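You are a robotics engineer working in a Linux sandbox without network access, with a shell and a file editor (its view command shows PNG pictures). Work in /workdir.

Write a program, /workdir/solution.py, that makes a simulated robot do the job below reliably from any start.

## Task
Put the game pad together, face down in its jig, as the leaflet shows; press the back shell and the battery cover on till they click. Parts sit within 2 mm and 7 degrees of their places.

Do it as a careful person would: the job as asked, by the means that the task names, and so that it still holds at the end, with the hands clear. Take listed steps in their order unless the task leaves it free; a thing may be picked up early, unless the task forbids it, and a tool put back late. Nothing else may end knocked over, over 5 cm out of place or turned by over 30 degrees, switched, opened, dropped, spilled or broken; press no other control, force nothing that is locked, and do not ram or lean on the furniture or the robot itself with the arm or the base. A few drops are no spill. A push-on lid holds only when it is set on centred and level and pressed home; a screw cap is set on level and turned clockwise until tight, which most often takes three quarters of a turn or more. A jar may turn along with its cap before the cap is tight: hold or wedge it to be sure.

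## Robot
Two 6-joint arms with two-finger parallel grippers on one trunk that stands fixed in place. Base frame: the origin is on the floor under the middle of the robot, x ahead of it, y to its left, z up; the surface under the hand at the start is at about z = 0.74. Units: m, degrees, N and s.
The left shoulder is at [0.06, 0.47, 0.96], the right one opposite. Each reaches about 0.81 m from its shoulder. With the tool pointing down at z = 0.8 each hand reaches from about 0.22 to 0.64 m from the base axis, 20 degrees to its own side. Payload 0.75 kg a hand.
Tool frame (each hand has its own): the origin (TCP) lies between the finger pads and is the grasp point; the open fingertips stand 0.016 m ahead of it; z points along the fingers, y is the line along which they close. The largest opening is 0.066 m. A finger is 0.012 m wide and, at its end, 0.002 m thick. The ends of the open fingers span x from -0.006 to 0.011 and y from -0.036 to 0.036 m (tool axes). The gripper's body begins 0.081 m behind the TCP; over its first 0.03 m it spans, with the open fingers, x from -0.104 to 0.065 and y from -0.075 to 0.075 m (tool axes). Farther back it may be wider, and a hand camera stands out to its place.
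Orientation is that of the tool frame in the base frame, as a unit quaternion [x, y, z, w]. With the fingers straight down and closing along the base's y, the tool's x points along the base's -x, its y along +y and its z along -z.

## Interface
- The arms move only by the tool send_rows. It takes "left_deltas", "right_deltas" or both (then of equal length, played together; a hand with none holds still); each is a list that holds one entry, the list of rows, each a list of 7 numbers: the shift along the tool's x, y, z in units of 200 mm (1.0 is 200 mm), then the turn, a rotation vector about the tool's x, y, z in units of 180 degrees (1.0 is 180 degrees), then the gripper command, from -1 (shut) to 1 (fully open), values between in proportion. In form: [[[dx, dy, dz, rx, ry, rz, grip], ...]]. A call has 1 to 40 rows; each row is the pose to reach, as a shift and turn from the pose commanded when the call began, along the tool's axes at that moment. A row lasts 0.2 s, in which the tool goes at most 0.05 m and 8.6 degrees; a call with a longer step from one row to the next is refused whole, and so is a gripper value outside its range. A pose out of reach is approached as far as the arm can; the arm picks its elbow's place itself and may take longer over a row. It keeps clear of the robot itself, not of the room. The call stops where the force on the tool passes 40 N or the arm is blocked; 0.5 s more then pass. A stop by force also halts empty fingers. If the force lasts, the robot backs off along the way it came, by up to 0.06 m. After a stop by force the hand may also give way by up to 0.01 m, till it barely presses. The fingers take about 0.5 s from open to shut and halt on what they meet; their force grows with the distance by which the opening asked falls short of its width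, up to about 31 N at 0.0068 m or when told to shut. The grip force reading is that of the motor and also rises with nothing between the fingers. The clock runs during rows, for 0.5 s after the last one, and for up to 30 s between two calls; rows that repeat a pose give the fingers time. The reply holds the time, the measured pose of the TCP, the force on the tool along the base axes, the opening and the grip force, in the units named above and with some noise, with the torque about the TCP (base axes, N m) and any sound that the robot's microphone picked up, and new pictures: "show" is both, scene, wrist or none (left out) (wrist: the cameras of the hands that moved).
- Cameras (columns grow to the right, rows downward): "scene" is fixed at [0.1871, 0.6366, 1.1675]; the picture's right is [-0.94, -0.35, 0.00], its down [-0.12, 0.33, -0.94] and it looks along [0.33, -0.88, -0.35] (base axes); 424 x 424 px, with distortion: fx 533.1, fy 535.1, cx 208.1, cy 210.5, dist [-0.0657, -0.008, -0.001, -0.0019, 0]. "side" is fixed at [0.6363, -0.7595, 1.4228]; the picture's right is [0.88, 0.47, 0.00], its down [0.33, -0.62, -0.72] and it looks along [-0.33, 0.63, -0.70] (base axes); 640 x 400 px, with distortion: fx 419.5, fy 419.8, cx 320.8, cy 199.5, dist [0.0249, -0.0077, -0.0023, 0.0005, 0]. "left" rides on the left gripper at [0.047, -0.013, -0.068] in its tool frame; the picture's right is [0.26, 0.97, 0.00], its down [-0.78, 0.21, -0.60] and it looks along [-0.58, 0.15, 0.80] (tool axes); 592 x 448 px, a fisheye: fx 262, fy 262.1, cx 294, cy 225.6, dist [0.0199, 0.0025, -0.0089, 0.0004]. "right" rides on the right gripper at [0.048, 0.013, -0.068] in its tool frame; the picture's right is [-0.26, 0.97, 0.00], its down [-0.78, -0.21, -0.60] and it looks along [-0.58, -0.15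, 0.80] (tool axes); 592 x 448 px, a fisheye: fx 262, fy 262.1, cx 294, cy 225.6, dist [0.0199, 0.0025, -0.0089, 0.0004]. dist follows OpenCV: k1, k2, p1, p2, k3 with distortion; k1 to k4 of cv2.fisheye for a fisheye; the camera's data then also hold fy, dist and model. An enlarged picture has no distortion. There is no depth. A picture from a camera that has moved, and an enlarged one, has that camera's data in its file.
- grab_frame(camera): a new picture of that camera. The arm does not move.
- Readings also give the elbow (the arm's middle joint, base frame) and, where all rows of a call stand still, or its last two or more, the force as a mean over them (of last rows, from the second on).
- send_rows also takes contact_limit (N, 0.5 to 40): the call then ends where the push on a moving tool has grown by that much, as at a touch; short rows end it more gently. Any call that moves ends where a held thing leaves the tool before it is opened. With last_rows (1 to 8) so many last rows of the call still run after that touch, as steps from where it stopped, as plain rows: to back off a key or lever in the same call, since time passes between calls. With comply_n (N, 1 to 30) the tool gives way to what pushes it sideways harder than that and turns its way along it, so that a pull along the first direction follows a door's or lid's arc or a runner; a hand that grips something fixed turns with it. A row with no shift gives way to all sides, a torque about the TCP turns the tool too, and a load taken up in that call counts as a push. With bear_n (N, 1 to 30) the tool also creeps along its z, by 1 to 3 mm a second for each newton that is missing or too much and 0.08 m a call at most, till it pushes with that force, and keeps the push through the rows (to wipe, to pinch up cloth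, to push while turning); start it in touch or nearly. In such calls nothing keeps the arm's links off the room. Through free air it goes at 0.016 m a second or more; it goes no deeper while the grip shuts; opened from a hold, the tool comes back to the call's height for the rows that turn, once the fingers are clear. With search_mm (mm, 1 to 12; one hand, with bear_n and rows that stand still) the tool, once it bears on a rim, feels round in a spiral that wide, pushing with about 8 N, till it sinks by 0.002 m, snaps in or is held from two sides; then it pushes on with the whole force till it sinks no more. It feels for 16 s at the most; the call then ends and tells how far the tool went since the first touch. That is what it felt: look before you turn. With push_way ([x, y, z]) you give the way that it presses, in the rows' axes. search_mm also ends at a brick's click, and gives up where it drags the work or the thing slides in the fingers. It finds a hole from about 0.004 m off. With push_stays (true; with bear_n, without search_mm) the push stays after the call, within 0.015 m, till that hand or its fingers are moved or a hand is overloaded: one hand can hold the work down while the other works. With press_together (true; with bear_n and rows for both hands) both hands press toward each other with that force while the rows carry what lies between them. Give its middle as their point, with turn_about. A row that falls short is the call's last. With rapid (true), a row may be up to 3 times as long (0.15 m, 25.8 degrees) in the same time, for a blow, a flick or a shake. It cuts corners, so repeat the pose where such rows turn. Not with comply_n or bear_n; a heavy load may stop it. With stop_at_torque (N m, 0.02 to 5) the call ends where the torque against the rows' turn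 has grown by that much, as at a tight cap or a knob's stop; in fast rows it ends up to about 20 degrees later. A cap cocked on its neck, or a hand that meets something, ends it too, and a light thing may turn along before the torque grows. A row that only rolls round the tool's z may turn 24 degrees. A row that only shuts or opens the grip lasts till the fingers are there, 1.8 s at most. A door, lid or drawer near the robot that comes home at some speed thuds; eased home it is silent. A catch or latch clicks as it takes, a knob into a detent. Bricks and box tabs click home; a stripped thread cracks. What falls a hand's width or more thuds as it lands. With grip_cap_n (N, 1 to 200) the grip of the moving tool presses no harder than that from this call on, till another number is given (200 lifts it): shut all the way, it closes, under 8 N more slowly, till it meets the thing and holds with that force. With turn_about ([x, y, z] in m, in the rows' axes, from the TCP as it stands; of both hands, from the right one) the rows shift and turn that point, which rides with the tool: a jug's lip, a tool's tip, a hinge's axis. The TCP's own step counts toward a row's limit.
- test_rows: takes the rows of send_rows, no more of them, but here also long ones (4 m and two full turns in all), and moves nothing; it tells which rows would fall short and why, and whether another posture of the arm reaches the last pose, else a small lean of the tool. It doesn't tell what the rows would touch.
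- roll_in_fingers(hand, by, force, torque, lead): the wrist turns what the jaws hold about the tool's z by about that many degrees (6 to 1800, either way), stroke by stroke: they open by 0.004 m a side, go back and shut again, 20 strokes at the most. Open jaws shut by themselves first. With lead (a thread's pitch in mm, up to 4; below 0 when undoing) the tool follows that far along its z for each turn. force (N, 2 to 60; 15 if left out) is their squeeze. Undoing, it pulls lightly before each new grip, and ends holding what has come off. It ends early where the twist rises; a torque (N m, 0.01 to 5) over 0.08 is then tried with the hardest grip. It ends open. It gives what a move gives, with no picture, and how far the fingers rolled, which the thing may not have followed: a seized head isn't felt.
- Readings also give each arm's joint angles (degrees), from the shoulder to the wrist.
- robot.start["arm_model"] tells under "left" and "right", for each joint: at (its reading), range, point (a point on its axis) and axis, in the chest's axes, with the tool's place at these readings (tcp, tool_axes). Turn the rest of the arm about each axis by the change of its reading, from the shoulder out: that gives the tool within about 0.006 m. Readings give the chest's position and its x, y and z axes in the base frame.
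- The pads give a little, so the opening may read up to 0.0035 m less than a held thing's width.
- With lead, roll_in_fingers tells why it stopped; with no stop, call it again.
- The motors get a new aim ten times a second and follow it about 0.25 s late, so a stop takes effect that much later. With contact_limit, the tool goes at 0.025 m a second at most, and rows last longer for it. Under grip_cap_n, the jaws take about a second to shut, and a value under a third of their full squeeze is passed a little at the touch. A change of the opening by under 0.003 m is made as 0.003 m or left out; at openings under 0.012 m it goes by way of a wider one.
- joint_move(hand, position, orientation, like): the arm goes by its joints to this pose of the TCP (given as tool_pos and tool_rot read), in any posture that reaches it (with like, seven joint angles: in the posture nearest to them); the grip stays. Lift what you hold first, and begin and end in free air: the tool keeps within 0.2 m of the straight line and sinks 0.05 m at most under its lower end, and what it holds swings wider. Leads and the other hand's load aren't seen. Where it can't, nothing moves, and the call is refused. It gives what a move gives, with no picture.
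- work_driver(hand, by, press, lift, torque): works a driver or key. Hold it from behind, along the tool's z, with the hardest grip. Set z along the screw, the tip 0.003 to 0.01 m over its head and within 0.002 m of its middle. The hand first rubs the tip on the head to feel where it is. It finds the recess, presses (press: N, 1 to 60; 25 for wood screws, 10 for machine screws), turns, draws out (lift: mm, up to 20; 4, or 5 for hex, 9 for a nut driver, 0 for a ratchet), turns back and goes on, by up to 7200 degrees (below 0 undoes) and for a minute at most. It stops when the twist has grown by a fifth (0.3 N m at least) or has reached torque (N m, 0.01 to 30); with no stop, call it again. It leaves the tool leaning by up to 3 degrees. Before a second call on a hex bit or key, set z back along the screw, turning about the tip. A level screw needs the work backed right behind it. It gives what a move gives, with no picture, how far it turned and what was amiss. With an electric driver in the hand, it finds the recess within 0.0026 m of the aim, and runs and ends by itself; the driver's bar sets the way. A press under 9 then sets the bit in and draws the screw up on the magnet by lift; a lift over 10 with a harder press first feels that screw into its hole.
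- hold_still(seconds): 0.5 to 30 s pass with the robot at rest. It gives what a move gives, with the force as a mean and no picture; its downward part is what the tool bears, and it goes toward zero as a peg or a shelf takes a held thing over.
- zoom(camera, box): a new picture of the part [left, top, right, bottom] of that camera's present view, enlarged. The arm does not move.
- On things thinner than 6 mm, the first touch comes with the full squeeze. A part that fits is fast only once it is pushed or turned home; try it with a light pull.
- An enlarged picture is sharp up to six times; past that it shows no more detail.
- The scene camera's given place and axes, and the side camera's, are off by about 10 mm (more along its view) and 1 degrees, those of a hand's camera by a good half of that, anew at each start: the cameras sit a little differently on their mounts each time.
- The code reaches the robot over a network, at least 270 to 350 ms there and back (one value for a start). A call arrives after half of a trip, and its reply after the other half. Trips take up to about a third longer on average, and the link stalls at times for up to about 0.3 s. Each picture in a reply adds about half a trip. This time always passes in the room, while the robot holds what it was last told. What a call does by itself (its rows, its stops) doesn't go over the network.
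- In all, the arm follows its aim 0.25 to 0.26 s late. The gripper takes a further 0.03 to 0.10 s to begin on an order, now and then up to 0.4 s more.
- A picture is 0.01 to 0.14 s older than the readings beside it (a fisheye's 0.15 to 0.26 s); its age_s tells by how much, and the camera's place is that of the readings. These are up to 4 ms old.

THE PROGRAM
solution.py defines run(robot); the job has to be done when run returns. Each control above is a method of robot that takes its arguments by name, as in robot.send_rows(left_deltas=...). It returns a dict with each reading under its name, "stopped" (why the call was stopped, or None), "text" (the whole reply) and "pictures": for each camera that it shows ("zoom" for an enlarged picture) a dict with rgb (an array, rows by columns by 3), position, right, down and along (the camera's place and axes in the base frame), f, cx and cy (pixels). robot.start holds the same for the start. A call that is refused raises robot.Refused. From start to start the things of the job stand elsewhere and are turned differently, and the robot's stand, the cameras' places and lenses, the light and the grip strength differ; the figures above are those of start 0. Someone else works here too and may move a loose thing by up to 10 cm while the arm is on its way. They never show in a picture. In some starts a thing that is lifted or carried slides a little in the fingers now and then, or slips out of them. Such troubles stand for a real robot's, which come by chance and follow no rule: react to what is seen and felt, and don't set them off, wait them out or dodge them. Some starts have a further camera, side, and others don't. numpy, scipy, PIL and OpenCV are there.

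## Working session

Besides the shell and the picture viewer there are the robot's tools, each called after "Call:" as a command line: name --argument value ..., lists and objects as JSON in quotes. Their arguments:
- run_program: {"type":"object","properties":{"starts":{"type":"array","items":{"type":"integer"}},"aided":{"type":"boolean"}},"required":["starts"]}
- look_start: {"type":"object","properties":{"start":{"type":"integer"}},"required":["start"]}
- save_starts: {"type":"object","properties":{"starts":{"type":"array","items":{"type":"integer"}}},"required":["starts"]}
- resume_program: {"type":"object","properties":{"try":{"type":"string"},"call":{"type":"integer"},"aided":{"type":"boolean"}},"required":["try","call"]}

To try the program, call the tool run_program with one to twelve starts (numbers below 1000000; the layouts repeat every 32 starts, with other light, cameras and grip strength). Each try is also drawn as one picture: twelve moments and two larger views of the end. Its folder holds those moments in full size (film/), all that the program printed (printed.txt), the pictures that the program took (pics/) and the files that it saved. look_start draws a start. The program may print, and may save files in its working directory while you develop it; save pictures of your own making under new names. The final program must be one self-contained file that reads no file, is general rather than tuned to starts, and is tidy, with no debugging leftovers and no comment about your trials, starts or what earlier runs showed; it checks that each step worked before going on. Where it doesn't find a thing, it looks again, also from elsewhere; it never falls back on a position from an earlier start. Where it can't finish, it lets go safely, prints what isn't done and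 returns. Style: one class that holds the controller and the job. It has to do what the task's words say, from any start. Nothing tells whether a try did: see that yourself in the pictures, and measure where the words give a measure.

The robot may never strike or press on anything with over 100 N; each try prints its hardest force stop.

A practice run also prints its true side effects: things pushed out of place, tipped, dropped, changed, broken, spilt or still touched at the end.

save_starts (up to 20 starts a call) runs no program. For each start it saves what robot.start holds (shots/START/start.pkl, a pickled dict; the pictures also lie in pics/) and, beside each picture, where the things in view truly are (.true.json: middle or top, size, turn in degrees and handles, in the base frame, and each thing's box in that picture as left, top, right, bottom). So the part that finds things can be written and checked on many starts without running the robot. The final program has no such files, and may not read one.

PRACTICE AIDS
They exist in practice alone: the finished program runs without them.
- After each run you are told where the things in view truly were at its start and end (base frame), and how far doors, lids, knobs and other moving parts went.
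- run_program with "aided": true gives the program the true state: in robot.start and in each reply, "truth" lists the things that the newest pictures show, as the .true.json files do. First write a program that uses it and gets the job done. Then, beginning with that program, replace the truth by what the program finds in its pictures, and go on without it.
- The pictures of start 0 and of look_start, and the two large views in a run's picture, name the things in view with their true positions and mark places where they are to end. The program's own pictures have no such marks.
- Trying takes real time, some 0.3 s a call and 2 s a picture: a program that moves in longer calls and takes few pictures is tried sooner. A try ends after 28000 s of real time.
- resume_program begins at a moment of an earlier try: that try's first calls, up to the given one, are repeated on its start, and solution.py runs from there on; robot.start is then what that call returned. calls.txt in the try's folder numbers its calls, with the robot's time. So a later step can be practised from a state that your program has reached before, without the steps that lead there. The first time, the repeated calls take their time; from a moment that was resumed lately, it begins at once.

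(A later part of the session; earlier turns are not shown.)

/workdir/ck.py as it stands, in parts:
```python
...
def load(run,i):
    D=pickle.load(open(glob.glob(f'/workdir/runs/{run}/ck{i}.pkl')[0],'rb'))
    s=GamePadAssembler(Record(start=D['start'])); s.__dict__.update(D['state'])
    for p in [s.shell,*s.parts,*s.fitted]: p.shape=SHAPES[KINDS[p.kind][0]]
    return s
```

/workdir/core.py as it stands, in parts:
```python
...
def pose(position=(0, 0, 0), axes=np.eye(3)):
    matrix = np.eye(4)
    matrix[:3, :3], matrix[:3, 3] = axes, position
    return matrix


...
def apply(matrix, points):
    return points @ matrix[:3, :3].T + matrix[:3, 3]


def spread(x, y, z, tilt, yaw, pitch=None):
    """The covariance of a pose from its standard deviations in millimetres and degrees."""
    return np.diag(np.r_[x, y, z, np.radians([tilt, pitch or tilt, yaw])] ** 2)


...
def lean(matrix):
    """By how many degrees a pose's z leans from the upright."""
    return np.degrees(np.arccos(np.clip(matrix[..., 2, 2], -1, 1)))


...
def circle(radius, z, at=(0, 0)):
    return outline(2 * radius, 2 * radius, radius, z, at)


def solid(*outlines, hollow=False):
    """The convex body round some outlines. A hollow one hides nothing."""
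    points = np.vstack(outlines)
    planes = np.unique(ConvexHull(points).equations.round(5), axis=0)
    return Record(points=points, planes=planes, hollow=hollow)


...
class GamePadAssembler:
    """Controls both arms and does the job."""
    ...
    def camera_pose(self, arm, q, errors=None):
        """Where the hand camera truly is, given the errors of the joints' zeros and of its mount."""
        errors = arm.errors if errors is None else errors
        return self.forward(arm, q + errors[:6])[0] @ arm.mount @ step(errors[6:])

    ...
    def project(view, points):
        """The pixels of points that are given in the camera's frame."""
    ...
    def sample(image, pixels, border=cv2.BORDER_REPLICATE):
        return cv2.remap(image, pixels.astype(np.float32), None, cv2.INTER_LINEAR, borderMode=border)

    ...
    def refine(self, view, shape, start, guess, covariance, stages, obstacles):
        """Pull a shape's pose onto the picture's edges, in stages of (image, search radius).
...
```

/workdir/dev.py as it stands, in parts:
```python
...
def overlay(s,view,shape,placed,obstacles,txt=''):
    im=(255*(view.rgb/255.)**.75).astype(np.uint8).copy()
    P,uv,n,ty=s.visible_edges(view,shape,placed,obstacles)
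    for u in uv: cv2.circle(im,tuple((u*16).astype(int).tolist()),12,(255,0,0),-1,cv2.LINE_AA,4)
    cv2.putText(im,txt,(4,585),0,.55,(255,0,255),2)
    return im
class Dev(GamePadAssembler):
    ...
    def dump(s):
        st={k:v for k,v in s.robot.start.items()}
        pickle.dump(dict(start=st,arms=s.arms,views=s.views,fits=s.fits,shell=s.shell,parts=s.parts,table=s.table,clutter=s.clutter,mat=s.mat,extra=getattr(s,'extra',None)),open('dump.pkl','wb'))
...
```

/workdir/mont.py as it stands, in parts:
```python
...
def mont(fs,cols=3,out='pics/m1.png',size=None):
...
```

View /workdir/runs/035_start3/film.png

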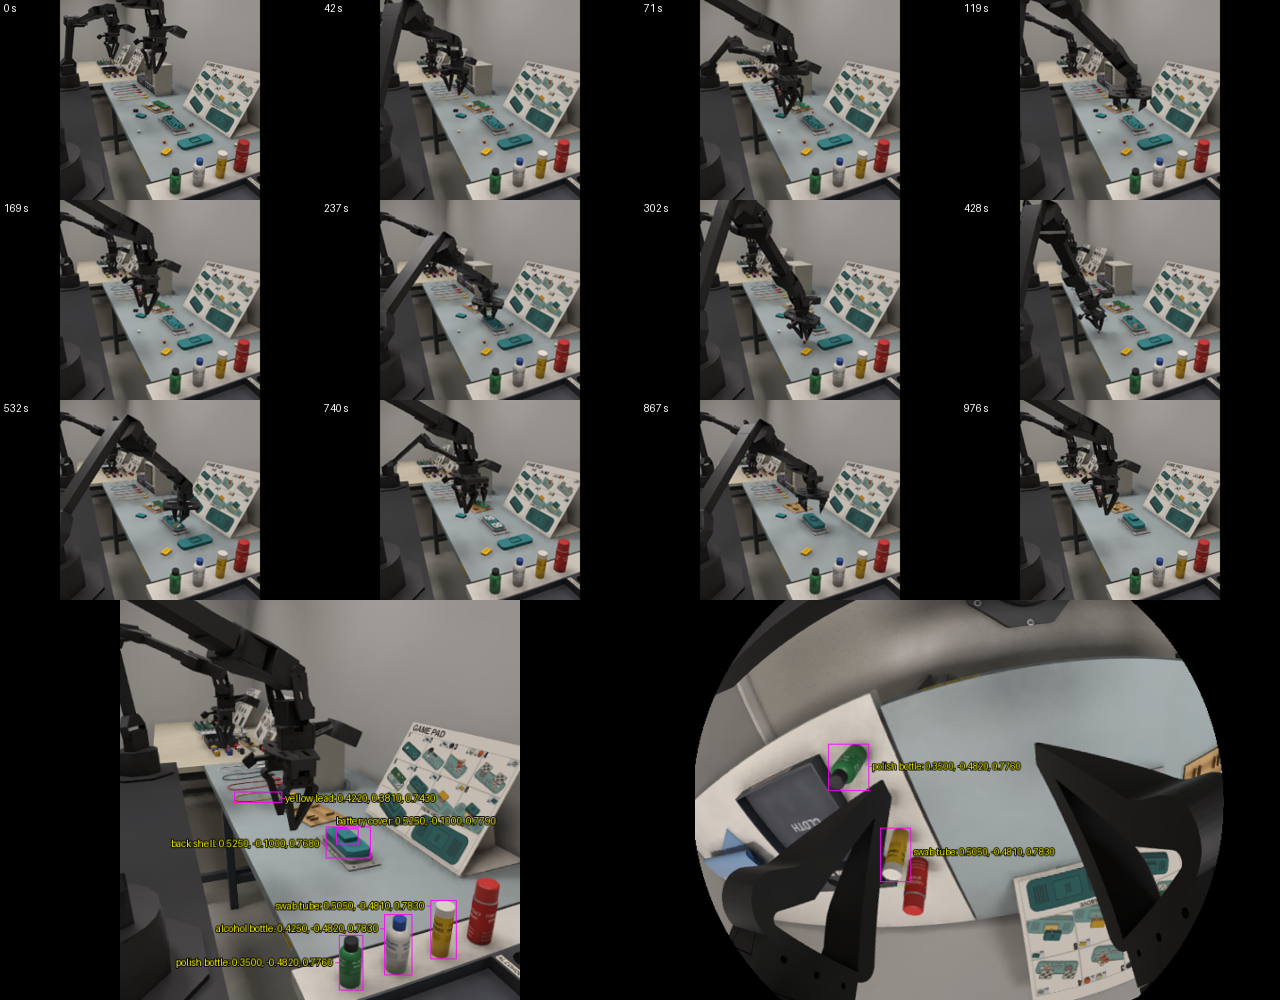

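```bash
cd /workdir && ls runs/*/leaf*.jpg 2>/dev/null | head -40; ls shots | tr '\n' ' '; cat mont.py; cat ed.py; cat reg.py; cat t11.py
```

```text
0 1 10 11 12 13 14 15 2 3 4 5 6 7 8 9 import sys,glob
from PIL import Image, ImageDraw
def mont(fs,cols=3,out='pics/m1.png',size=None):
    ims=[Image.open(f).convert('RGB') if isinstance(f,str) else Image.fromarray(f) for f in fs]
    if size: ims=[i.resize((size,int(i.height*size/i.width)),Image.LANCZOS) for i in ims]
    w=max(i.width for i in ims);h=max(i.height for i in ims)
    W=Image.new('RGB',(w*min(cols,len(ims)),h*((len(ims)+cols-1)//cols)))
    for i,im in enumerate(ims):
        if isinstance(fs[i],str): ImageDraw.Draw(im).text((3,3),fs[i].split('/')[-1][:-4],fill=(255,0,255))
        W.paste(im,((i%cols)*w,(i//cols)*h))
    W.save(out)
if __name__=='__main__':
    run,cols,size=sys.argv[1],int(sys.argv[2]),int(sys.argv[3])
    fs=[]
    for n in sys.argv[4:]:
        a,_,b=n.partition('-')
        for k in range(int(a),int(b or a)+1): fs+=sorted(glob.glob(f'runs/{run}*/pics/{k:03d}_*.png'))
    mont(fs,cols,size=size or None)
import sys
def edit(path,*pairs):
    s=open(path).read()
    for a,b in zip(pairs[::2],pairs[1::2]):
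        assert s.count(a)==1,(s.count(a),a)
        s=s.replace(a,b)
    open(path,'w').write(s)
def method(path,name,new):
    import re
    s=open(path).read()
    m=re.search(r'(    @staticmethod\n)?    def '+name+r'\(.*?(?=\n\n    (def |@|# --)|\n\n\n|\Z)',s,re.S)
    assert m,name
    s=s[:m.start()]+new.strip('\n')+s[m.end():]
    s=s.replace('\n\n\n\n    ','\n\n    ')
    open(path,'w').write(s.rstrip('\n')+'\n')
"""re-run stored fits of one shape with the present model: reg.py shape runs..."""
from dev import *
import glob
from multiprocessing import Pool
def cases(run,name,minm=0.74):
    s,D=restore(run); out=[]; seen=set()
    for i,f in enumerate(D.fits):
        if f.name==name and f.n not in seen and f.r.match>minm and f.r.tone>0.4:
            seen.add(f.n); out.append((i,f))
    return s,D,out
from reg import *
def work(run):
    s,D,cs=cases(run,'cover'); rows=[]
    for i,f in cs[:8]:
        r=[]
        for cr in ([],[outline(50.3,34.3,2.6,9.9)],[outline(50.3,34.3,2.6,10.2)],[outline(50.3,34.3,2.6,10.5)],[outline(50.3,34.3,2.6,10.8)],[outline(50.3,34.3,2.6,11.1)]):
            sh=Record(**vars(SHAPES['cover'])); sh.creases=sh.creases[:1]+cr
            q=s.fit(D.views[f.n],sh,f.colour,f.guess,f.cov,f.obstacles,f.turns); r.append(q.match)
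        rows.append((run,i,f.r.match,*r))
    return rows
runs=[os.path.basename(r) for r in sorted(glob.glob('runs/027*'))]
R=sum(map(work,runs),[])
A=np.array([r[2:] for r in R]); print(len(A)); print(A.mean(0)); print(np.percentile(A,10,axis=0)); print(A.min(0))
for r in R:
    if min(r[3],r[6])<0.9: print(r[0],r[1],np.array(r[2:]))
```

```bash
cd /workdir && ls runs/035_start3/film | head -20; python -c "
from PIL import Image
import glob
print(Image.open(sorted(glob.glob('runs/035_start3/film/*'))[0]).size)"; ls pics | tr '\n' ' '; ls old
```

```text
00_0s.png
01_42s.png
02_71s.png
03_119s.png
04_169s.png
05_237s.png
06_302s.png
07_428s.png
08_532s.png
09_740s.png
10_867s.png
11_976s.png
(640, 400)
a.png m1.png m2.png m3.png m4.png m5.png an1.py
an2.py
an3.py
an4.py
an5.py
an6.py
an7.py
core_021.py
core_025.py
core_026.py
core_027.py
core_028.py
core_030.py
core_035.py
core_v1.py
exp_press.py
log_005.pkl
m_fing.py
m_shell.py
m_shell2.py
mb.py
poses.pkl
shell.pkl
shell2.pkl
strip.pkl
```

```bash
cd /workdir && cat > t15.py <<'E'
from dev import *
from mont import mont
import glob
ims=[]
for r in ['035_start64','035_start33','035_start66','035_start3/','035_start69','035_start70','035_start39','035_start40','035_start73','035_start74','035_start76','035_start79']:
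    D=pickle.load(open(f'runs/{r}/dump.pkl','rb')); s=GamePadAssembler(Record(start=D['start'])); s.arms=D['arms']; c=D['shell'].pose[:3,3]
    best=None
    # leaflet plane: foot at jig x+175, leaning back
    u,v=np.meshgrid(np.linspace(130,-130,420),np.linspace(235,0,380))
    for w in D['views']:
        if w.lens.get('model')!='fisheye': continue
        w.arm=s.arms[w.arm=='right']
        P=np.dstack([c[0]+185+v*0.42,c[1]-20+u*1.5,c[2]+v*0.9])
        Q=apply(inv(s.camera_pose(w.arm,w.q)),P); px=s.project(w,Q)
        ok=((px>0)&(px<(592,448))).all(2).mean(); area=norm(px[0,0]-px[-1,-1])*norm(px[0,-1]-px[-1,0])
        sc=ok**4*area
        if best is None or sc>best[0]: best=(sc,s.sample(w.lens['rgb'],px,cv2.BORDER_CONSTANT))
    ims.append(best[1])
mont(ims,4,size=400)
E
python t15.py
```

```text
(no output)
```

View /workdir/pics/m1.png

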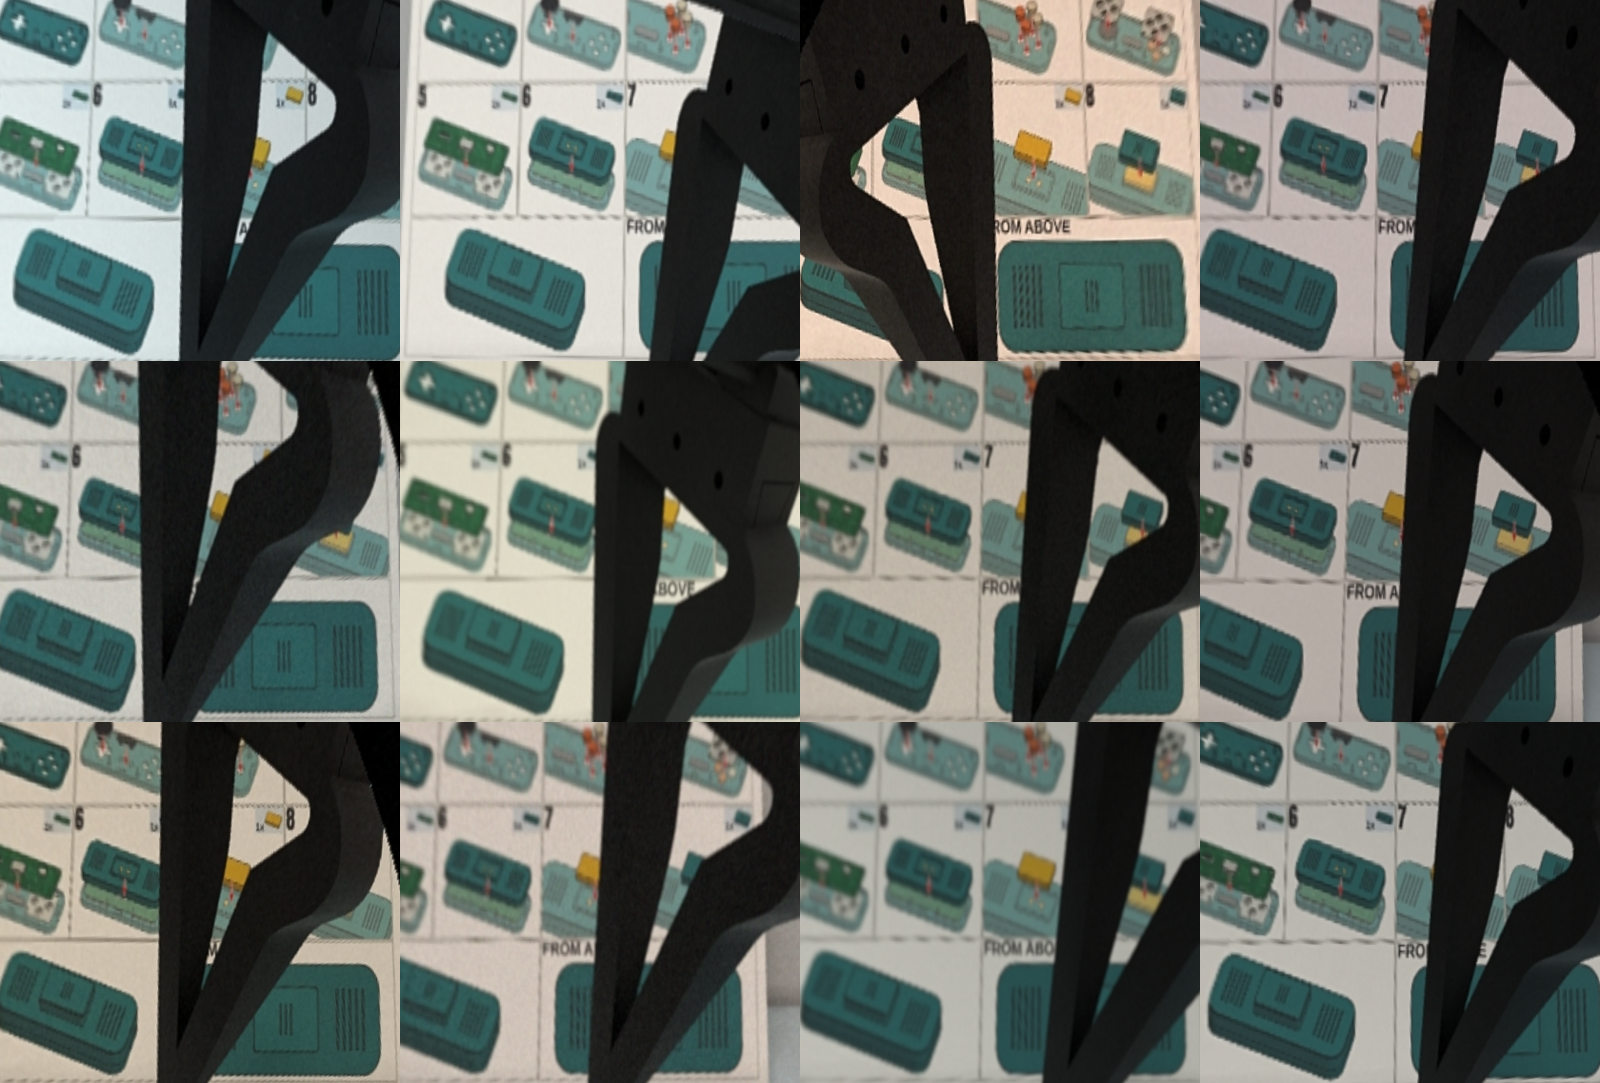

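```bash
cd /workdir && cat > t16.py <<'E'
from dev import *
from mont import mont
import glob
def rest(run):
    D=pickle.load(open(f'/workdir/runs/{run}/dump.pkl','rb'))
    s=GamePadAssembler(Record(start=D['start'])); s.arms=D['arms']; s.shell=D['shell']; s.parts=D['parts']; s.table=D['table']; s.clutter=D['clutter']; s.mat=D.get('mat')
    for v in D['views']: v.arm=s.arms[v.arm=='right']
    return s,Record(**D)
if __name__=='__main__':
    cases=[]
    for r in sorted(glob.glob('runs/034*')):
        r=os.path.basename(r); s,D=rest(r); best={}
        for i,f in enumerate(D.fits):
            if f.name in('button','strip','key') and (f.n not in best or f.r.support>best[f.n][1].r.support) and f.r.tone>0.4: best[f.n]=(i,f)
        for n,(i,f) in best.items():
            L=lean(f.camera@f.r.pose)
            if L>25 and f.r.match>0.6:
                cases.append((r,i,f,D.views[n],L))
        print(r,len(cases))
    pickle.dump(cases,open('toppled.pkl','wb'))
    for k,(r,i,f,v,L) in enumerate(cases): print(k,r[4:],i,f.name,f.colour,int(L),round(f.r.match,2),round(f.r.tone,2),int(v.opening),end=' | ')
E
python t16.py
```

```text
034_start10 92
034_start11 165
034_start12 223
034_start13 243
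034_start3 277
034_start39 305
034_start46 386
034_start47 440
0 start10 21 key dark 123 0.95 1.0 40 | 1 start10 22 key dark 123 0.93 1.0 29 | 2 start10 26 key dark 123 0.95 0.84 66 | 3 start10 51 key dark 122 0.91 0.68 29 | 4 start10 52 key dark 123 0.94 0.63 29 | 5 start10 54 key dark 122 0.97 0.57 29 | 6 start10 56 key dark 124 0.98 0.73 29 | 7 start10 58 key dark 122 0.97 1.0 34 | 8 start10 60 strip dark 128 0.99 1.0 65 | 9 start10 61 strip dark 128 0.97 1.0 40 | 10 start10 62 strip dark 126 0.98 1.0 30 | 11 start10 63 strip dark 129 0.98 1.0 30 | 12 start10 64 strip dark 128 0.99 1.0 66 | 13 start10 65 strip dark 128 0.97 1.0 41 | 14 start10 66 strip dark 128 0.96 1.0 30 | 15 start10 67 strip dark 129 1.0 0.99 30 | 16 start10 69 strip dark 129 1.0 0.47 30 | 17 start10 71 strip dark 130 1.0 1.0 35 | 18 start10 73 button orange 133 0.96 1.0 66 | 19 start10 74 button orange 133 0.98 1.0 21 | 20 start10 75 button orange 133 0.98 1.0 11 | 21 start10 90 button orange 149 0.73 0.68 66 | 22 start10 97 button orange 118 0.96 1.0 66 | 23 start10 98 button orange 118 0.93 0.77 21 | 24 start10 100 button orange 118 0.89 1.0 12 | 25 start10 106 button orange 118 0.97 1.0 12 | 26 start10 108 button orange 118 0.91 1.0 12 | 27 start10 110 button orange 118 1.0 1.0 16 | 28 start10 112 button orange 138 0.95 1.0 66 | 29 start10 113 button orange 138 0.96 0.99 21 | 30 start10 114 button orange 138 0.98 1.0 11 | 31 start10 115 button orange 138 1.0 1.0 11 | 32 start10 117 button orange 139 1.0 1.0 11 | 33 start10 119 button orange 138 0.99 1.0 16 | 34 start10 121 button cream 128 0.92 1.0 66 | 35 start10 142 button cream 127 0.96 1.0 21 | 36 start10 147 button cream 128 0.97 1.0 11 | 37 start10 187 button cream 55 0.67 0.88 66 | 38 start10 207 button cream 50 0.66 0.68 66 | 39 start10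 220 button cream 136 0.82 1.0 66 | 40 start10 232 button cream 141 0.91 1.0 21 | 41 start10 233 button cream 142 1.0 1.0 11 | 42 start10 234 button cream 142 0.98 1.0 11 | 43 start10 242 button cream 125 0.78 1.0 65 | 44 start10 257 button cream 134 0.7 0.72 65 | 45 start10 285 button cream 118 0.73 1.0 65 | 46 start10 298 button cream 125 0.75 1.0 21 | 47 start10 299 button cream 125 1.0 1.0 11 | 48 start10 300 button cream 143 1.0 1.0 11 | 49 start10 309 button cream 124 0.78 1.0 65 | 50 start10 325 button cream 130 0.67 0.93 65 | 51 start10 351 button cream 118 0.76 1.0 65 | 52 start10 364 button cream 124 0.91 1.0 21 | 53 start10 365 button cream 122 0.98 1.0 11 | 54 start10 366 button cream 144 1.0 1.0 11 | 55 start10 374 button cream 123 0.78 1.0 65 | 56 start10 391 button cream 139 0.67 0.75 65 | 57 start10 416 button cream 117 0.72 1.0 65 | 58 start10 430 button cream 123 0.69 1.0 21 | 59 start10 431 button cream 117 0.72 1.0 66 | 60 start10 460 button cream 117 0.72 1.0 66 | 61 start10 473 button cream 122 0.71 1.0 22 | 62 start10 474 button cream 123 0.98 1.0 11 | 63 start10 475 button cream 142 1.0 1.0 11 | 64 start10 484 button cream 123 0.81 1.0 65 | 65 start10 500 button cream 129 0.67 0.91 65 | 66 start10 526 button cream 117 0.75 1.0 65 | 67 start10 539 button cream 123 0.77 1.0 21 | 68 start10 540 button cream 123 0.98 1.0 11 | 69 start10 541 button cream 142 1.0 1.0 11 | 70 start10 549 button cream 123 0.78 1.0 65 | 71 start10 564 button cream 135 0.74 0.87 65 | 72 start10 591 button cream 117 0.74 1.0 65 | 73 start10 605 button cream 123 0.68 1.0 21 | 74 start10 612 button cream 121 0.7 1.0 65 | 75 start10 635 button cream 117 0.75 1.0 65 | 76 start10 648 button cream 123 0.71 1.0 21 | 77 start10 649 button cream 123 0.93 1.0 11 | 78 start10 650 button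 cream 143 1.0 1.0 11 | 79 start10 658 button cream 123 0.77 1.0 65 | 80 start10 690 button cream 54 0.7 0.67 65 | 81 start10 700 button cream 117 0.76 1.0 65 | 82 start10 714 button cream 123 0.69 1.0 21 | 83 start10 721 button cream 120 0.72 1.0 66 | 84 start10 743 button cream 117 0.78 1.0 66 | 85 start10 757 button cream 122 0.79 1.0 22 | 86 start10 758 button cream 123 0.98 1.0 11 | 87 start10 759 button cream 142 1.0 1.0 11 | 88 start10 767 button cream 123 0.81 1.0 66 | 89 start10 784 button cream 131 0.76 0.81 66 | 90 start10 809 button cream 117 0.78 1.0 66 | 91 start10 823 button cream 123 0.68 1.0 22 | 92 start11 19 key dark 103 0.99 1.0 66 | 93 start11 21 key dark 103 0.91 1.0 39 | 94 start11 22 key dark 103 0.81 1.0 29 | 95 start11 30 key dark 109 0.98 0.64 66 | 96 start11 33 key dark 108 0.8 0.56 29 | 97 start11 40 key dark 108 0.94 0.47 29 | 98 start11 42 key dark 108 0.96 0.46 29 | 99 start11 44 key dark 108 0.99 1.0 34 | 100 start11 46 strip dark 114 1.0 1.0 65 | 101 start11 47 strip dark 113 0.99 1.0 40 | 102 start11 48 strip dark 116 0.97 0.88 31 | 103 start11 49 strip dark 114 0.99 0.88 31 | 104 start11 50 strip dark 113 0.99 1.0 66 | 105 start11 51 strip dark 113 1.0 1.0 40 | 106 start11 52 strip dark 115 0.97 0.87 31 | 107 start11 53 strip dark 112 0.94 0.64 31 | 108 start11 55 strip dark 113 1.0 0.7 31 | 109 start11 59 strip dark 111 1.0 0.82 36 | 110 start11 61 button orange 119 0.98 1.0 65 | 111 start11 62 button orange 118 0.96 1.0 23 | 112 start11 63 button orange 119 0.99 1.0 11 | 113 start11 104 button orange 70 0.89 1.0 66 | 114 start11 127 button orange 71 0.94 1.0 65 | 115 start11 148 button orange 71 0.9 1.0 66 | 116 start11 168 button orange 71 0.76 1.0 66 | 117 start11 190 button orange 70 0.75 1.0 66 | 118 start11 214 button orange 71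 0.72 1.0 65 | 119 start11 234 button orange 71 0.76 1.0 65 | 120 start11 237 button orange 70 0.75 1.0 65 | 121 start11 276 button orange 70 0.73 1.0 65 | 122 start11 299 button orange 71 0.72 1.0 65 | 123 start11 318 button orange 70 0.72 1.0 65 | 124 start11 340 button orange 71 0.89 1.0 66 | 125 start11 365 button orange 71 0.74 1.0 66 | 126 start11 383 button orange 70 0.69 1.0 66 | 127 start11 428 button orange 71 0.74 1.0 66 | 128 start11 429 button orange 81 0.72 0.51 22 | 129 start11 433 button orange 78 0.78 1.0 9 | 130 start11 438 button orange 74 0.8 0.84 9 | 131 start11 454 button orange 138 0.89 1.0 66 | 132 start11 465 button orange 142 0.98 1.0 21 | 133 start11 466 button orange 141 0.97 0.97 11 | 134 start11 467 button orange 146 1.0 0.9 11 | 135 start11 468 button orange 133 0.97 1.0 65 | 136 start11 469 button orange 119 0.97 1.0 23 | 137 start11 470 button orange 119 0.99 1.0 11 | 138 start11 471 button orange 119 0.91 1.0 11 | 139 start11 473 button orange 119 0.94 1.0 11 | 140 start11 475 button orange 119 1.0 1.0 16 | 141 start11 477 button orange 124 0.95 1.0 66 | 142 start11 478 button orange 124 0.97 1.0 21 | 143 start11 479 button orange 123 0.97 1.0 11 | 144 start11 480 button orange 123 0.99 1.0 11 | 145 start11 482 button orange 124 1.0 1.0 11 | 146 start11 484 button orange 124 1.0 1.0 16 | 147 start11 486 button cream 119 0.91 0.97 65 | 148 start11 507 button cream 119 0.97 1.0 23 | 149 start11 509 button cream 119 0.89 1.0 11 | 150 start11 531 button cream 74 0.85 0.95 66 | 151 start11 536 button cream 107 0.84 1.0 21 | 152 start11 541 button cream 107 0.82 0.89 11 | 153 start11 544 button cream 99 0.9 0.77 11 | 154 start11 545 button cream 119 0.96 1.0 65 | 155 start11 546 button cream 119 0.98 1.0 20 | 156 start11 547 button cream 120 0.86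 0.98 11 | 157 start11 554 button cream 118 0.98 0.43 11 | 158 start11 556 button cream 119 1.0 0.55 11 | 159 start11 559 button cream 119 1.0 0.88 16 | 160 start11 561 button cream 124 1.0 0.99 66 | 161 start11 563 button cream 124 0.89 0.98 66 | 162 start11 584 button cream 124 0.97 0.99 21 | 163 start11 585 button cream 123 0.97 0.99 11 | 164 start11 587 button cream 124 0.99 0.98 66 | 165 start12 19 key dark 128 0.99 1.0 66 | 166 start12 21 key dark 128 0.94 1.0 40 | 167 start12 22 key dark 128 0.88 1.0 29 | 168 start12 128 key dark 51 0.97 1.0 66 | 169 start12 137 key dark 39 1.0 1.0 26 | 170 start12 165 key dark 128 0.98 1.0 66 | 171 start12 167 key dark 128 0.96 1.0 40 | 172 start12 168 key dark 128 0.94 1.0 29 | 173 start12 169 key dark 128 0.96 0.65 29 | 174 start12 171 key dark 128 0.99 0.74 29 | 175 start12 173 key dark 128 0.99 1.0 34 | 176 start12 175 strip dark 118 0.99 1.0 65 | 177 start12 176 strip dark 118 0.94 1.0 40 | 178 start12 177 strip dark 118 0.99 0.93 31 | 179 start12 178 strip dark 118 0.98 0.93 31 | 180 start12 179 strip dark 128 0.98 1.0 66 | 181 start12 180 strip dark 128 0.97 1.0 40 | 182 start12 181 strip dark 129 0.98 1.0 31 | 183 start12 182 strip dark 128 1.0 0.93 31 | 184 start12 184 strip dark 128 1.0 0.94 31 | 185 start12 186 strip dark 128 1.0 0.56 31 | 186 start12 188 strip dark 128 1.0 1.0 36 | 187 start12 190 button orange 133 0.98 1.0 66 | 188 start12 191 button orange 132 0.99 1.0 20 | 189 start12 192 button orange 132 0.97 1.0 11 | 190 start12 193 button orange 133 1.0 1.0 11 | 191 start12 194 button orange 133 0.98 1.0 66 | 192 start12 195 button orange 132 0.99 1.0 21 | 193 start12 196 button orange 134 0.95 1.0 11 | 194 start12 197 button orange 133 0.97 1.0 11 | 195 start12 199 button orange 133 1.0 1.0 11 | 196 start12 201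 button orange 132 1.0 1.0 16 | 197 start12 206 button orange 104 0.95 1.0 66 | 198 start12 224 button orange 103 0.95 1.0 24 | 199 start12 225 button orange 104 0.83 1.0 11 | 200 start12 232 button orange 128 0.99 1.0 66 | 201 start12 233 button orange 128 0.98 1.0 20 | 202 start12 234 button orange 127 0.94 1.0 11 | 203 start12 235 button orange 128 1.0 1.0 11 | 204 start12 237 button orange 128 0.98 1.0 11 | 205 start12 239 button orange 128 1.0 1.0 16 | 206 start12 241 button cream 138 0.98 1.0 66 | 207 start12 242 button cream 137 0.89 1.0 20 | 208 start12 243 button cream 138 0.94 1.0 11 | 209 start12 251 button cream 96 0.8 0.77 66 | 210 start12 279 button cream 96 0.72 0.85 66 | 211 start12 321 button cream 95 0.81 0.78 66 | 212 start12 417 button cream 95 0.76 0.79 66 | 213 start12 435 button cream 128 0.89 0.98 66 | 214 start12 454 button cream 128 0.97 1.0 20 | 215 start12 455 button cream 128 0.97 1.0 11 | 216 start12 456 button cream 128 1.0 1.0 11 | 217 start12 458 button cream 128 0.98 1.0 11 | 218 start12 460 button cream 128 1.0 1.0 11 | 219 start12 462 button cream 128 1.0 1.0 16 | 220 start12 541 button cream 94 0.8 0.76 65 | 221 start12 647 button cream 96 0.78 0.79 65 | 222 start12 667 button cream 96 0.8 0.78 65 | 223 start13 24 key dark 114 0.87 1.0 29 | 224 start13 31 key dark 104 0.97 0.65 65 | 225 start13 33 key dark 104 0.93 0.5 40 | 226 start13 34 key dark 105 0.78 0.6 29 | 227 start13 41 key dark 105 0.94 0.48 29 | 228 start13 47 key dark 104 1.0 0.76 34 | 229 start13 49 strip dark 104 1.0 1.0 65 | 230 start13 50 strip dark 103 0.95 1.0 41 | 231 start13 51 strip dark 104 0.95 0.88 31 | 232 start13 52 strip dark 104 0.98 0.89 31 | 233 start13 53 strip dark 104 0.97 1.0 65 | 234 start13 54 strip dark 103 0.95 1.0 41 | 235 start13 55 strip dark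 102 0.98 0.89 31 | 236 start13 56 strip dark 104 0.98 0.55 31 | 237 start13 63 strip dark 104 1.0 0.82 36 | 238 start13 65 button orange 110 0.99 1.0 65 | 239 start13 66 button orange 109 0.92 1.0 21 | 240 start13 68 button orange 109 0.87 1.0 11 | 241 start13 108 button orange 86 0.8 1.0 65 | 242 start13 151 button orange 86 0.83 1.0 65 | 243 start3 19 key dark 103 0.99 1.0 65 | 244 start3 22 key dark 133 0.99 1.0 29 | 245 start3 23 key dark 134 0.98 1.0 29 | 246 start3 28 key dark 118 0.86 1.0 29 | 247 start3 39 key dark 118 0.91 0.62 29 | 248 start3 40 key dark 118 0.99 0.54 29 | 249 start3 42 key dark 118 0.97 0.65 29 | 250 start3 44 key dark 117 0.99 1.0 34 | 251 start3 49 strip dark 112 0.97 1.0 65 | 252 start3 59 strip dark 113 0.85 1.0 19 | 253 start3 60 strip dark 108 0.96 1.0 9 | 254 start3 61 strip dark 114 0.98 1.0 9 | 255 start3 62 strip dark 118 1.0 1.0 65 | 256 start3 63 strip dark 118 0.98 1.0 41 | 257 start3 64 strip dark 116 0.97 0.89 30 | 258 start3 65 strip dark 118 1.0 0.8 30 | 259 start3 67 strip dark 119 0.99 0.8 30 | 260 start3 69 strip dark 118 0.99 1.0 30 | 261 start3 71 strip dark 119 1.0 1.0 35 | 262 start3 73 button orange 128 0.98 1.0 65 | 263 start3 74 button orange 128 0.98 1.0 22 | 264 start3 75 button orange 127 0.99 1.0 11 | 265 start3 113 button orange 28 0.63 0.67 65 | 266 start3 121 button orange 100 0.77 0.99 65 | 267 start3 223 button orange 104 0.98 1.0 65 | 268 start3 224 button orange 103 0.9 1.0 22 | 269 start3 225 button orange 104 0.88 0.96 11 | 270 start3 236 button orange 102 0.75 0.83 11 | 271 start3 239 button orange 128 0.98 1.0 65 | 272 start3 240 button orange 128 0.97 1.0 22 | 273 start3 241 button orange 128 1.0 1.0 11 | 274 start3 242 button orange 128 1.0 1.0 11 | 275 start3 244 button orange 129 1.0 1.0 11 | 276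 start3 246 button orange 128 1.0 1.0 16 | 277 start39 20 key dark 118 0.97 1.0 66 | 278 start39 23 key dark 118 0.81 1.0 29 | 279 start39 31 key dark 118 0.99 0.78 65 | 280 start39 33 key dark 118 0.91 0.55 39 | 281 start39 34 key dark 119 0.9 0.53 29 | 282 start39 35 key dark 119 0.96 0.5 29 | 283 start39 37 key dark 118 0.94 0.63 29 | 284 start39 39 key dark 118 0.99 1.0 34 | 285 start39 41 strip dark 123 1.0 1.0 65 | 286 start39 42 strip dark 123 0.95 1.0 40 | 287 start39 43 strip dark 125 1.0 1.0 30 | 288 start39 44 strip dark 124 0.99 1.0 30 | 289 start39 45 strip dark 123 0.99 1.0 66 | 290 start39 46 strip dark 123 0.96 0.99 41 | 291 start39 47 strip dark 124 0.99 1.0 30 | 292 start39 48 strip dark 123 0.97 0.94 30 | 293 start39 50 strip dark 123 1.0 0.87 30 | 294 start39 52 strip dark 123 1.0 1.0 35 | 295 start39 56 button orange 104 0.94 1.0 66 | 296 start39 75 button orange 103 0.89 1.0 21 | 297 start39 77 button orange 103 0.83 1.0 12 | 298 start39 108 button orange 118 0.98 1.0 66 | 299 start39 125 button orange 113 0.88 1.0 21 | 300 start39 126 button orange 114 0.87 1.0 11 | 301 start39 133 button orange 113 0.94 0.99 11 | 302 start39 135 button orange 113 0.95 1.0 11 | 303 start39 137 button orange 113 0.99 1.0 16 | 304 start39 209 button orange 49 0.75 0.81 65 | 305 start46 19 key dark 127 0.99 1.0 66 | 306 start46 49 key dark 127 0.97 1.0 66 | 307 start46 52 key dark 128 0.9 1.0 29 | 308 start46 53 key dark 127 0.92 1.0 29 | 309 start46 55 key dark 127 0.96 1.0 65 | 310 start46 58 key dark 127 0.91 1.0 29 | 311 start46 59 key dark 127 0.96 0.78 29 | 312 start46 61 key dark 127 1.0 0.77 29 | 313 start46 63 key dark 127 0.99 1.0 34 | 314 start46 65 strip dark 123 0.99 1.0 65 | 315 start46 66 strip dark 122 0.97 1.0 41 | 316 start46 67 strip dark 122 1.0 1.0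 31 | 317 start46 84 strip dark 122 0.92 0.76 65 | 318 start46 94 strip dark 123 0.73 0.74 40 | 319 start46 99 strip dark 117 0.83 0.74 31 | 320 start46 102 strip dark 125 0.92 0.68 31 | 321 start46 104 strip dark 130 0.9 0.68 31 | 322 start46 106 strip dark 131 0.89 0.68 31 | 323 start46 108 strip dark 131 0.92 0.67 31 | 324 start46 110 strip dark 133 0.93 0.79 31 | 325 start46 114 strip dark 137 0.91 0.66 31 | 326 start46 122 strip dark 137 0.88 0.78 31 | 327 start46 128 strip dark 139 0.89 0.9 31 | 328 start46 130 strip dark 146 0.92 0.86 31 | 329 start46 132 strip dark 143 0.9 0.98 31 | 330 start46 136 strip dark 151 0.85 0.82 31 | 331 start46 142 strip dark 122 0.86 0.78 66 | 332 start46 154 strip dark 122 0.76 0.84 41 | 333 start46 156 strip dark 121 0.82 0.71 31 | 334 start46 162 strip dark 125 0.91 0.63 31 | 335 start46 164 strip dark 125 0.88 0.63 31 | 336 start46 166 strip dark 123 0.89 0.76 31 | 337 start46 169 strip dark 124 0.88 0.93 36 | 338 start46 171 strip dark 115 0.93 1.0 66 | 339 start46 183 strip dark 113 0.78 1.0 41 | 340 start46 190 strip dark 96 0.98 1.0 31 | 341 start46 191 strip dark 163 0.93 1.0 31 | 342 start46 192 strip dark 122 0.99 1.0 66 | 343 start46 193 strip dark 122 0.99 1.0 41 | 344 start46 194 strip dark 122 0.99 1.0 31 | 345 start46 195 strip dark 123 0.99 0.93 31 | 346 start46 197 strip dark 123 0.99 0.95 31 | 347 start46 199 strip dark 124 1.0 1.0 31 | 348 start46 201 strip dark 123 1.0 1.0 36 | 349 start46 203 button orange 112 0.98 0.99 66 | 350 start46 204 button orange 113 0.92 1.0 20 | 351 start46 205 button orange 113 0.86 1.0 11 | 352 start46 212 button orange 113 0.87 1.0 11 | 353 start46 219 button orange 117 0.97 0.99 65 | 354 start46 220 button orange 117 0.95 1.0 20 | 355 start46 221 button orange 118 0.89 1.0 11 | 356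 start46 222 button orange 118 0.94 0.85 11 | 357 start46 224 button orange 117 0.96 0.89 11 | 358 start46 226 button orange 117 1.0 1.0 16 | 359 start46 228 button orange 114 0.99 1.0 66 | 360 start46 229 button orange 114 0.92 1.0 22 | 361 start46 231 button orange 114 0.88 1.0 11 | 362 start46 237 button orange 113 0.98 0.87 65 | 363 start46 238 button orange 112 0.92 0.93 20 | 364 start46 239 button orange 113 0.86 0.89 11 | 365 start46 246 button orange 113 0.9 0.86 11 | 366 start46 248 button orange 112 0.92 0.92 11 | 367 start46 250 button orange 110 0.97 0.96 11 | 368 start46 252 button orange 113 0.99 1.0 16 | 369 start46 254 button cream 108 0.96 1.0 65 | 370 start46 255 button cream 108 0.91 1.0 20 | 371 start46 256 button cream 108 0.83 0.99 11 | 372 start46 264 button cream 107 0.77 1.0 11 | 373 start46 270 button cream 113 0.97 1.0 65 | 374 start46 271 button cream 112 0.87 1.0 22 | 375 start46 272 button cream 113 0.85 0.99 11 | 376 start46 285 button cream 95 0.87 0.69 11 | 377 start46 291 button cream 111 0.82 0.48 11 | 378 start46 296 button cream 110 1.0 0.8 11 | 379 start46 298 button cream 111 1.0 0.92 16 | 380 start46 302 button cream 115 0.9 1.0 66 | 381 start46 321 button cream 113 0.89 1.0 22 | 382 start46 326 button cream 115 0.81 0.98 11 | 383 start46 329 button cream 113 0.99 0.45 11 | 384 start46 331 button cream 114 0.98 0.5 11 | 385 start46 333 button cream 114 0.97 0.78 16 | 386 start47 19 key dark 134 0.97 1.0 66 | 387 start47 22 key dark 135 1.0 1.0 29 | 388 start47 70 key dark 46 0.97 1.0 65 | 389 start47 78 key dark 103 0.97 0.99 28 | 390 start47 106 key dark 133 0.97 1.0 66 | 391 start47 108 key dark 133 0.96 1.0 40 | 392 start47 109 key dark 133 0.99 1.0 29 | 393 start47 110 key dark 133 0.93 0.81 29 | 394 start47 112 key dark 134 0.98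 0.81 29 | 395 start47 114 key dark 138 0.99 1.0 29 | 396 start47 116 key dark 134 0.98 1.0 34 | 397 start47 118 strip dark 133 0.99 1.0 65 | 398 start47 119 strip dark 133 1.0 1.0 41 | 399 start47 120 strip dark 133 0.99 1.0 31 | 400 start47 145 strip dark 46 0.96 1.0 66 | 401 start47 151 strip dark 133 0.88 0.99 66 | 402 start47 170 strip dark 45 0.95 1.0 66 | 403 start47 182 strip dark 110 0.97 1.0 31 | 404 start47 183 strip dark 101 0.8 1.0 66 | 405 start47 199 strip dark 134 0.76 0.78 66 | 406 start47 209 strip dark 133 0.7 0.83 41 | 407 start47 216 strip dark 113 0.85 0.67 31 | 408 start47 221 strip dark 164 0.83 0.53 31 | 409 start47 229 strip dark 162 0.81 0.67 31 | 410 start47 233 strip dark 165 0.76 0.7 31 | 411 start47 241 strip dark 164 0.66 0.5 36 | 412 start47 252 strip dark 46 0.96 0.98 66 | 413 start47 256 strip dark 75 0.92 0.92 40 | 414 start47 257 strip dark 76 0.83 0.89 31 | 415 start47 264 strip dark 67 0.78 1.0 31 | 416 start47 276 strip dark 122 0.87 1.0 66 | 417 start47 284 strip dark 124 0.78 1.0 41 | 418 start47 285 strip dark 126 0.98 1.0 31 | 419 start47 286 strip dark 146 1.0 1.0 31 | 420 start47 294 strip dark 121 0.88 1.0 66 | 421 start47 300 strip dark 124 0.68 1.0 41 | 422 start47 301 strip dark 121 0.88 1.0 66 | 423 start47 314 strip dark 124 0.7 1.0 41 | 424 start47 320 strip dark 121 0.87 1.0 66 | 425 start47 328 strip dark 124 0.73 1.0 41 | 426 start47 329 strip dark 126 0.96 1.0 31 | 427 start47 330 strip dark 146 0.99 1.0 31 | 428 start47 338 strip dark 121 0.87 1.0 66 | 429 start47 344 strip dark 124 0.74 1.0 41 | 430 start47 345 strip dark 124 0.99 1.0 31 | 431 start47 346 strip dark 146 1.0 1.0 31 | 432 start47 354 strip dark 121 0.86 1.0 66 | 433 start47 360 strip dark 124 0.73 1.0 40 | 434 start47 361 strip dark 122 0.99 1.0 31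 | 435 start47 362 strip dark 144 0.98 1.0 31 | 436 start47 370 strip dark 121 0.83 1.0 66 | 437 start47 376 strip dark 124 0.74 1.0 41 | 438 start47 377 strip dark 126 0.99 1.0 31 | 439 start47 378 strip dark 146 0.99 1.0 31 | 
```

```bash
cd /workdir && sed -i 's/L=lean(f.camera@f.r.pose)/L=lean(f.r.pose)/; s/        print(r,len(cases))//; s/^    for k,(r,i,f,v,L) in enumerate(cases): print.*/    print(len(cases), Counter((c[0][4:],c[2].name,int(round(c[4],-1))) for c in cases))/' t16.py && python t16.py && cat > t17.py <<'E'
from t16 import *
cases=pickle.load(open('toppled.pkl','rb'))
s,_=rest('034_start10')
sel=[c for c in cases if c[2].name=='button']
seen=set(); out=[]
for c in sel:
    key=(c[0],int(c[3].opening//12),int(c[4]//20))
    if key in seen: continue
    seen.add(key); out.append(c)
ims=[]
for r,i,f,v,L in out[:16]:
    v.rgb=v.lens['rgb'].astype(np.float32); P=inv(f.camera)@f.r.pose
    im=overlay(s,v,SHAPES['button'],P,f.obstacles); raw=(255*(v.rgb/255.)**.75).astype(np.uint8)
    c=s.project(v,apply(P,np.array([0,0,6.]))); h=12*v.lens['f']/P[2,3]
    g=np.moveaxis(np.indices((190,190))[::-1],0,2)/95-1
    a,b=(s.sample(x,c+g*h) for x in (raw,im)); cv2.putText(b,f'{r[9:]} {i} L{L:.0f} m{f.r.match:.2f}',(2,12),0,.4,(255,0,255),1)
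    ims.append(np.hstack([a,b]))
mont(ims,4)
E
python t17.py
```

```text
146 Counter({('start10', 'button', 80): 40, ('start47', 'strip', 80): 19, ('start11', 'button', 180): 17, ('start47', 'strip', 180): 8, ('start10', 'button', 30): 7, ('start12', 'button', 80): 7, ('start11', 'button', 80): 6, ('start47', 'strip', 30): 6, ('start3', 'key', 120): 4, ('start10', 'button', 180): 3, ('start12', 'key', 180): 3, ('start47', 'key', 180): 3, ('start10', 'key', 120): 2, ('start13', 'key', 110): 2, ('start13', 'button', 80): 2, ('start39', 'button', 80): 2, ('start46', 'key', 130): 2, ('start47', 'strip', 100): 2, ('start11', 'key', 110): 1, ('start11', 'button', 100): 1, ('start11', 'button', 30): 1, ('start12', 'key', 100): 1, ('start3', 'key', 130): 1, ('start3', 'button', 80): 1, ('start39', 'key', 120): 1, ('start46', 'strip', 50): 1, ('start47', 'key', 130): 1, ('start47', 'key', 100): 1, ('start47', 'strip', 110): 1})
```

View /workdir/pics/m1.png

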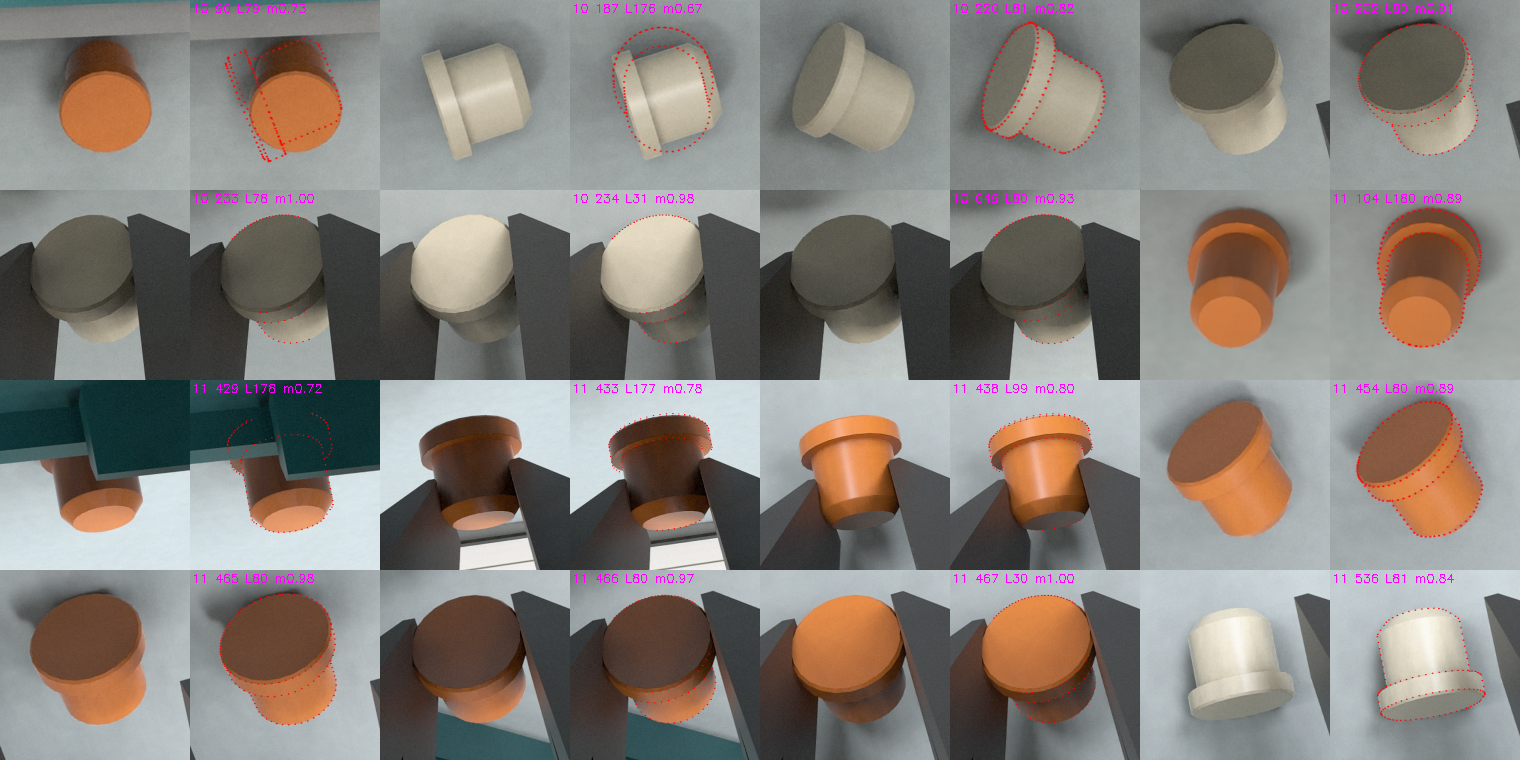

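```bash
cd /workdir && cat > t18.py <<'E'
from t16 import *
cases=[c for c in pickle.load(open('toppled.pkl','rb')) if c[2].name=='button' and c[2].r.match>0.7 and c[1] not in(90,187)]
seen=Counter(); T=[]
for c in cases:
    key=(c[0],int(c[3].opening//12),int(c[4]//20)); seen[key]+=1
    if seen[key]<=3: T.append(c)
U=[]
for r in ['035_start3','035_start39','035_start66','035_start74','035_start76']:
    s,D=rest(r); best={}
    for i,f in enumerate(D.fits):
        if f.name=='button' and f.r.match>0.8 and f.r.tone>0.4 and lean(f.r.pose)<20: best.setdefault(f.n,(r,i,f,D.views[f.n],0))
    U+=list(best.values())[::3]
pickle.dump((T,U),open('btn.pkl','wb')); print(len(T),len(U))
E
python t18.py; cat > t19.py <<'E'
from t16 import *
T,U=pickle.load(open('btn.pkl','rb'))
s=GamePadAssembler.__new__(GamePadAssembler)
for c in T+U:
    v=c[3]; v.rgb=v.lens['rgb'].astype(np.float32); v.edges=cv2.GaussianBlur(np.sqrt(v.rgb/v.rgb.mean()*30000),(0,0),0.8)
def shape(p,cr=0):
    R,zf,top,tb,r,bh,bw=p
    return Record(size=(13,13,11.5),marks=[],creases=[circle(R,top-tb)]+[circle(r-bw,0)]*cr,solids=[peg(R,zf,top,bevels=(0,tb)),solid(circle(r-bw,0),circle(r,bh),circle(r,zf))])
def score(sh,C):
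    m=[]
    for r,i,f,v,L in C:
        P=inv(f.camera)@f.r.pose
        m.append(s.refine(v,sh,P,P,spread(1,1,1,3,3),[(v.edges,x) for x in (0.8,0.5,0.35,0.3)],f.obstacles).match)
    return np.array(m)
if __name__=='__main__':
    p=np.array([6.57,8.7,11.5,0.5,5.27,1.2,1.2]); f=lambda p:(score(shape(p),T).mean(),score(shape(p),U[::2]).mean())
    b=f(p); print(b)
    for st in (0.3,0.15,0.08):
      for k in (1,5,6,4,3,0):
        for d in (st,-st):
            moved=False
            while True:
                q=p.copy(); q[k]+=d*(0.4 if k in(0,4) else 1); n=f(q)
                if sum(n)>sum(b)+0.001: p,b,moved=q,n,True
                else: break
            if moved: break
      print(p,b,flush=True)
    print(score(shape(p,1),T).mean(),score(shape(p,1),U).mean())
    print(score(shape(p),T))
E
time python t19.py
```

```text
34 50
(np.float64(0.8608215270087212), np.float64(0.9635586262128072))
[ 6.57  8.7  11.5   0.5   5.27  1.5   1.2 ] (np.float64(0.8738751012015331), np.float64(0.9708790426942215))
[ 6.57  8.85 11.5   0.5   5.21  1.5   1.2 ] (np.float64(0.8881578868875627), np.float64(0.9759185523307236))
[ 6.57  8.85 11.5   0.5   5.21  1.5   1.2 ] (np.float64(0.8881578868875627), np.float64(0.9759185523307236))
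0.8989317429516079 0.9639559579212431
[0.98 0.93 1.   0.98 0.95 0.8  0.7  0.96 1.   0.98 0.98 1.   0.96 0.7  0.93 0.93 0.89 0.73 0.8  0.8  0.98 0.93 0.99 1.   0.82 0.92 0.98 0.89 0.75 0.84 0.86 0.88 0.71 0.65]
real	0m27.962s
user	0m27.514s
sys	0m0.616s
```

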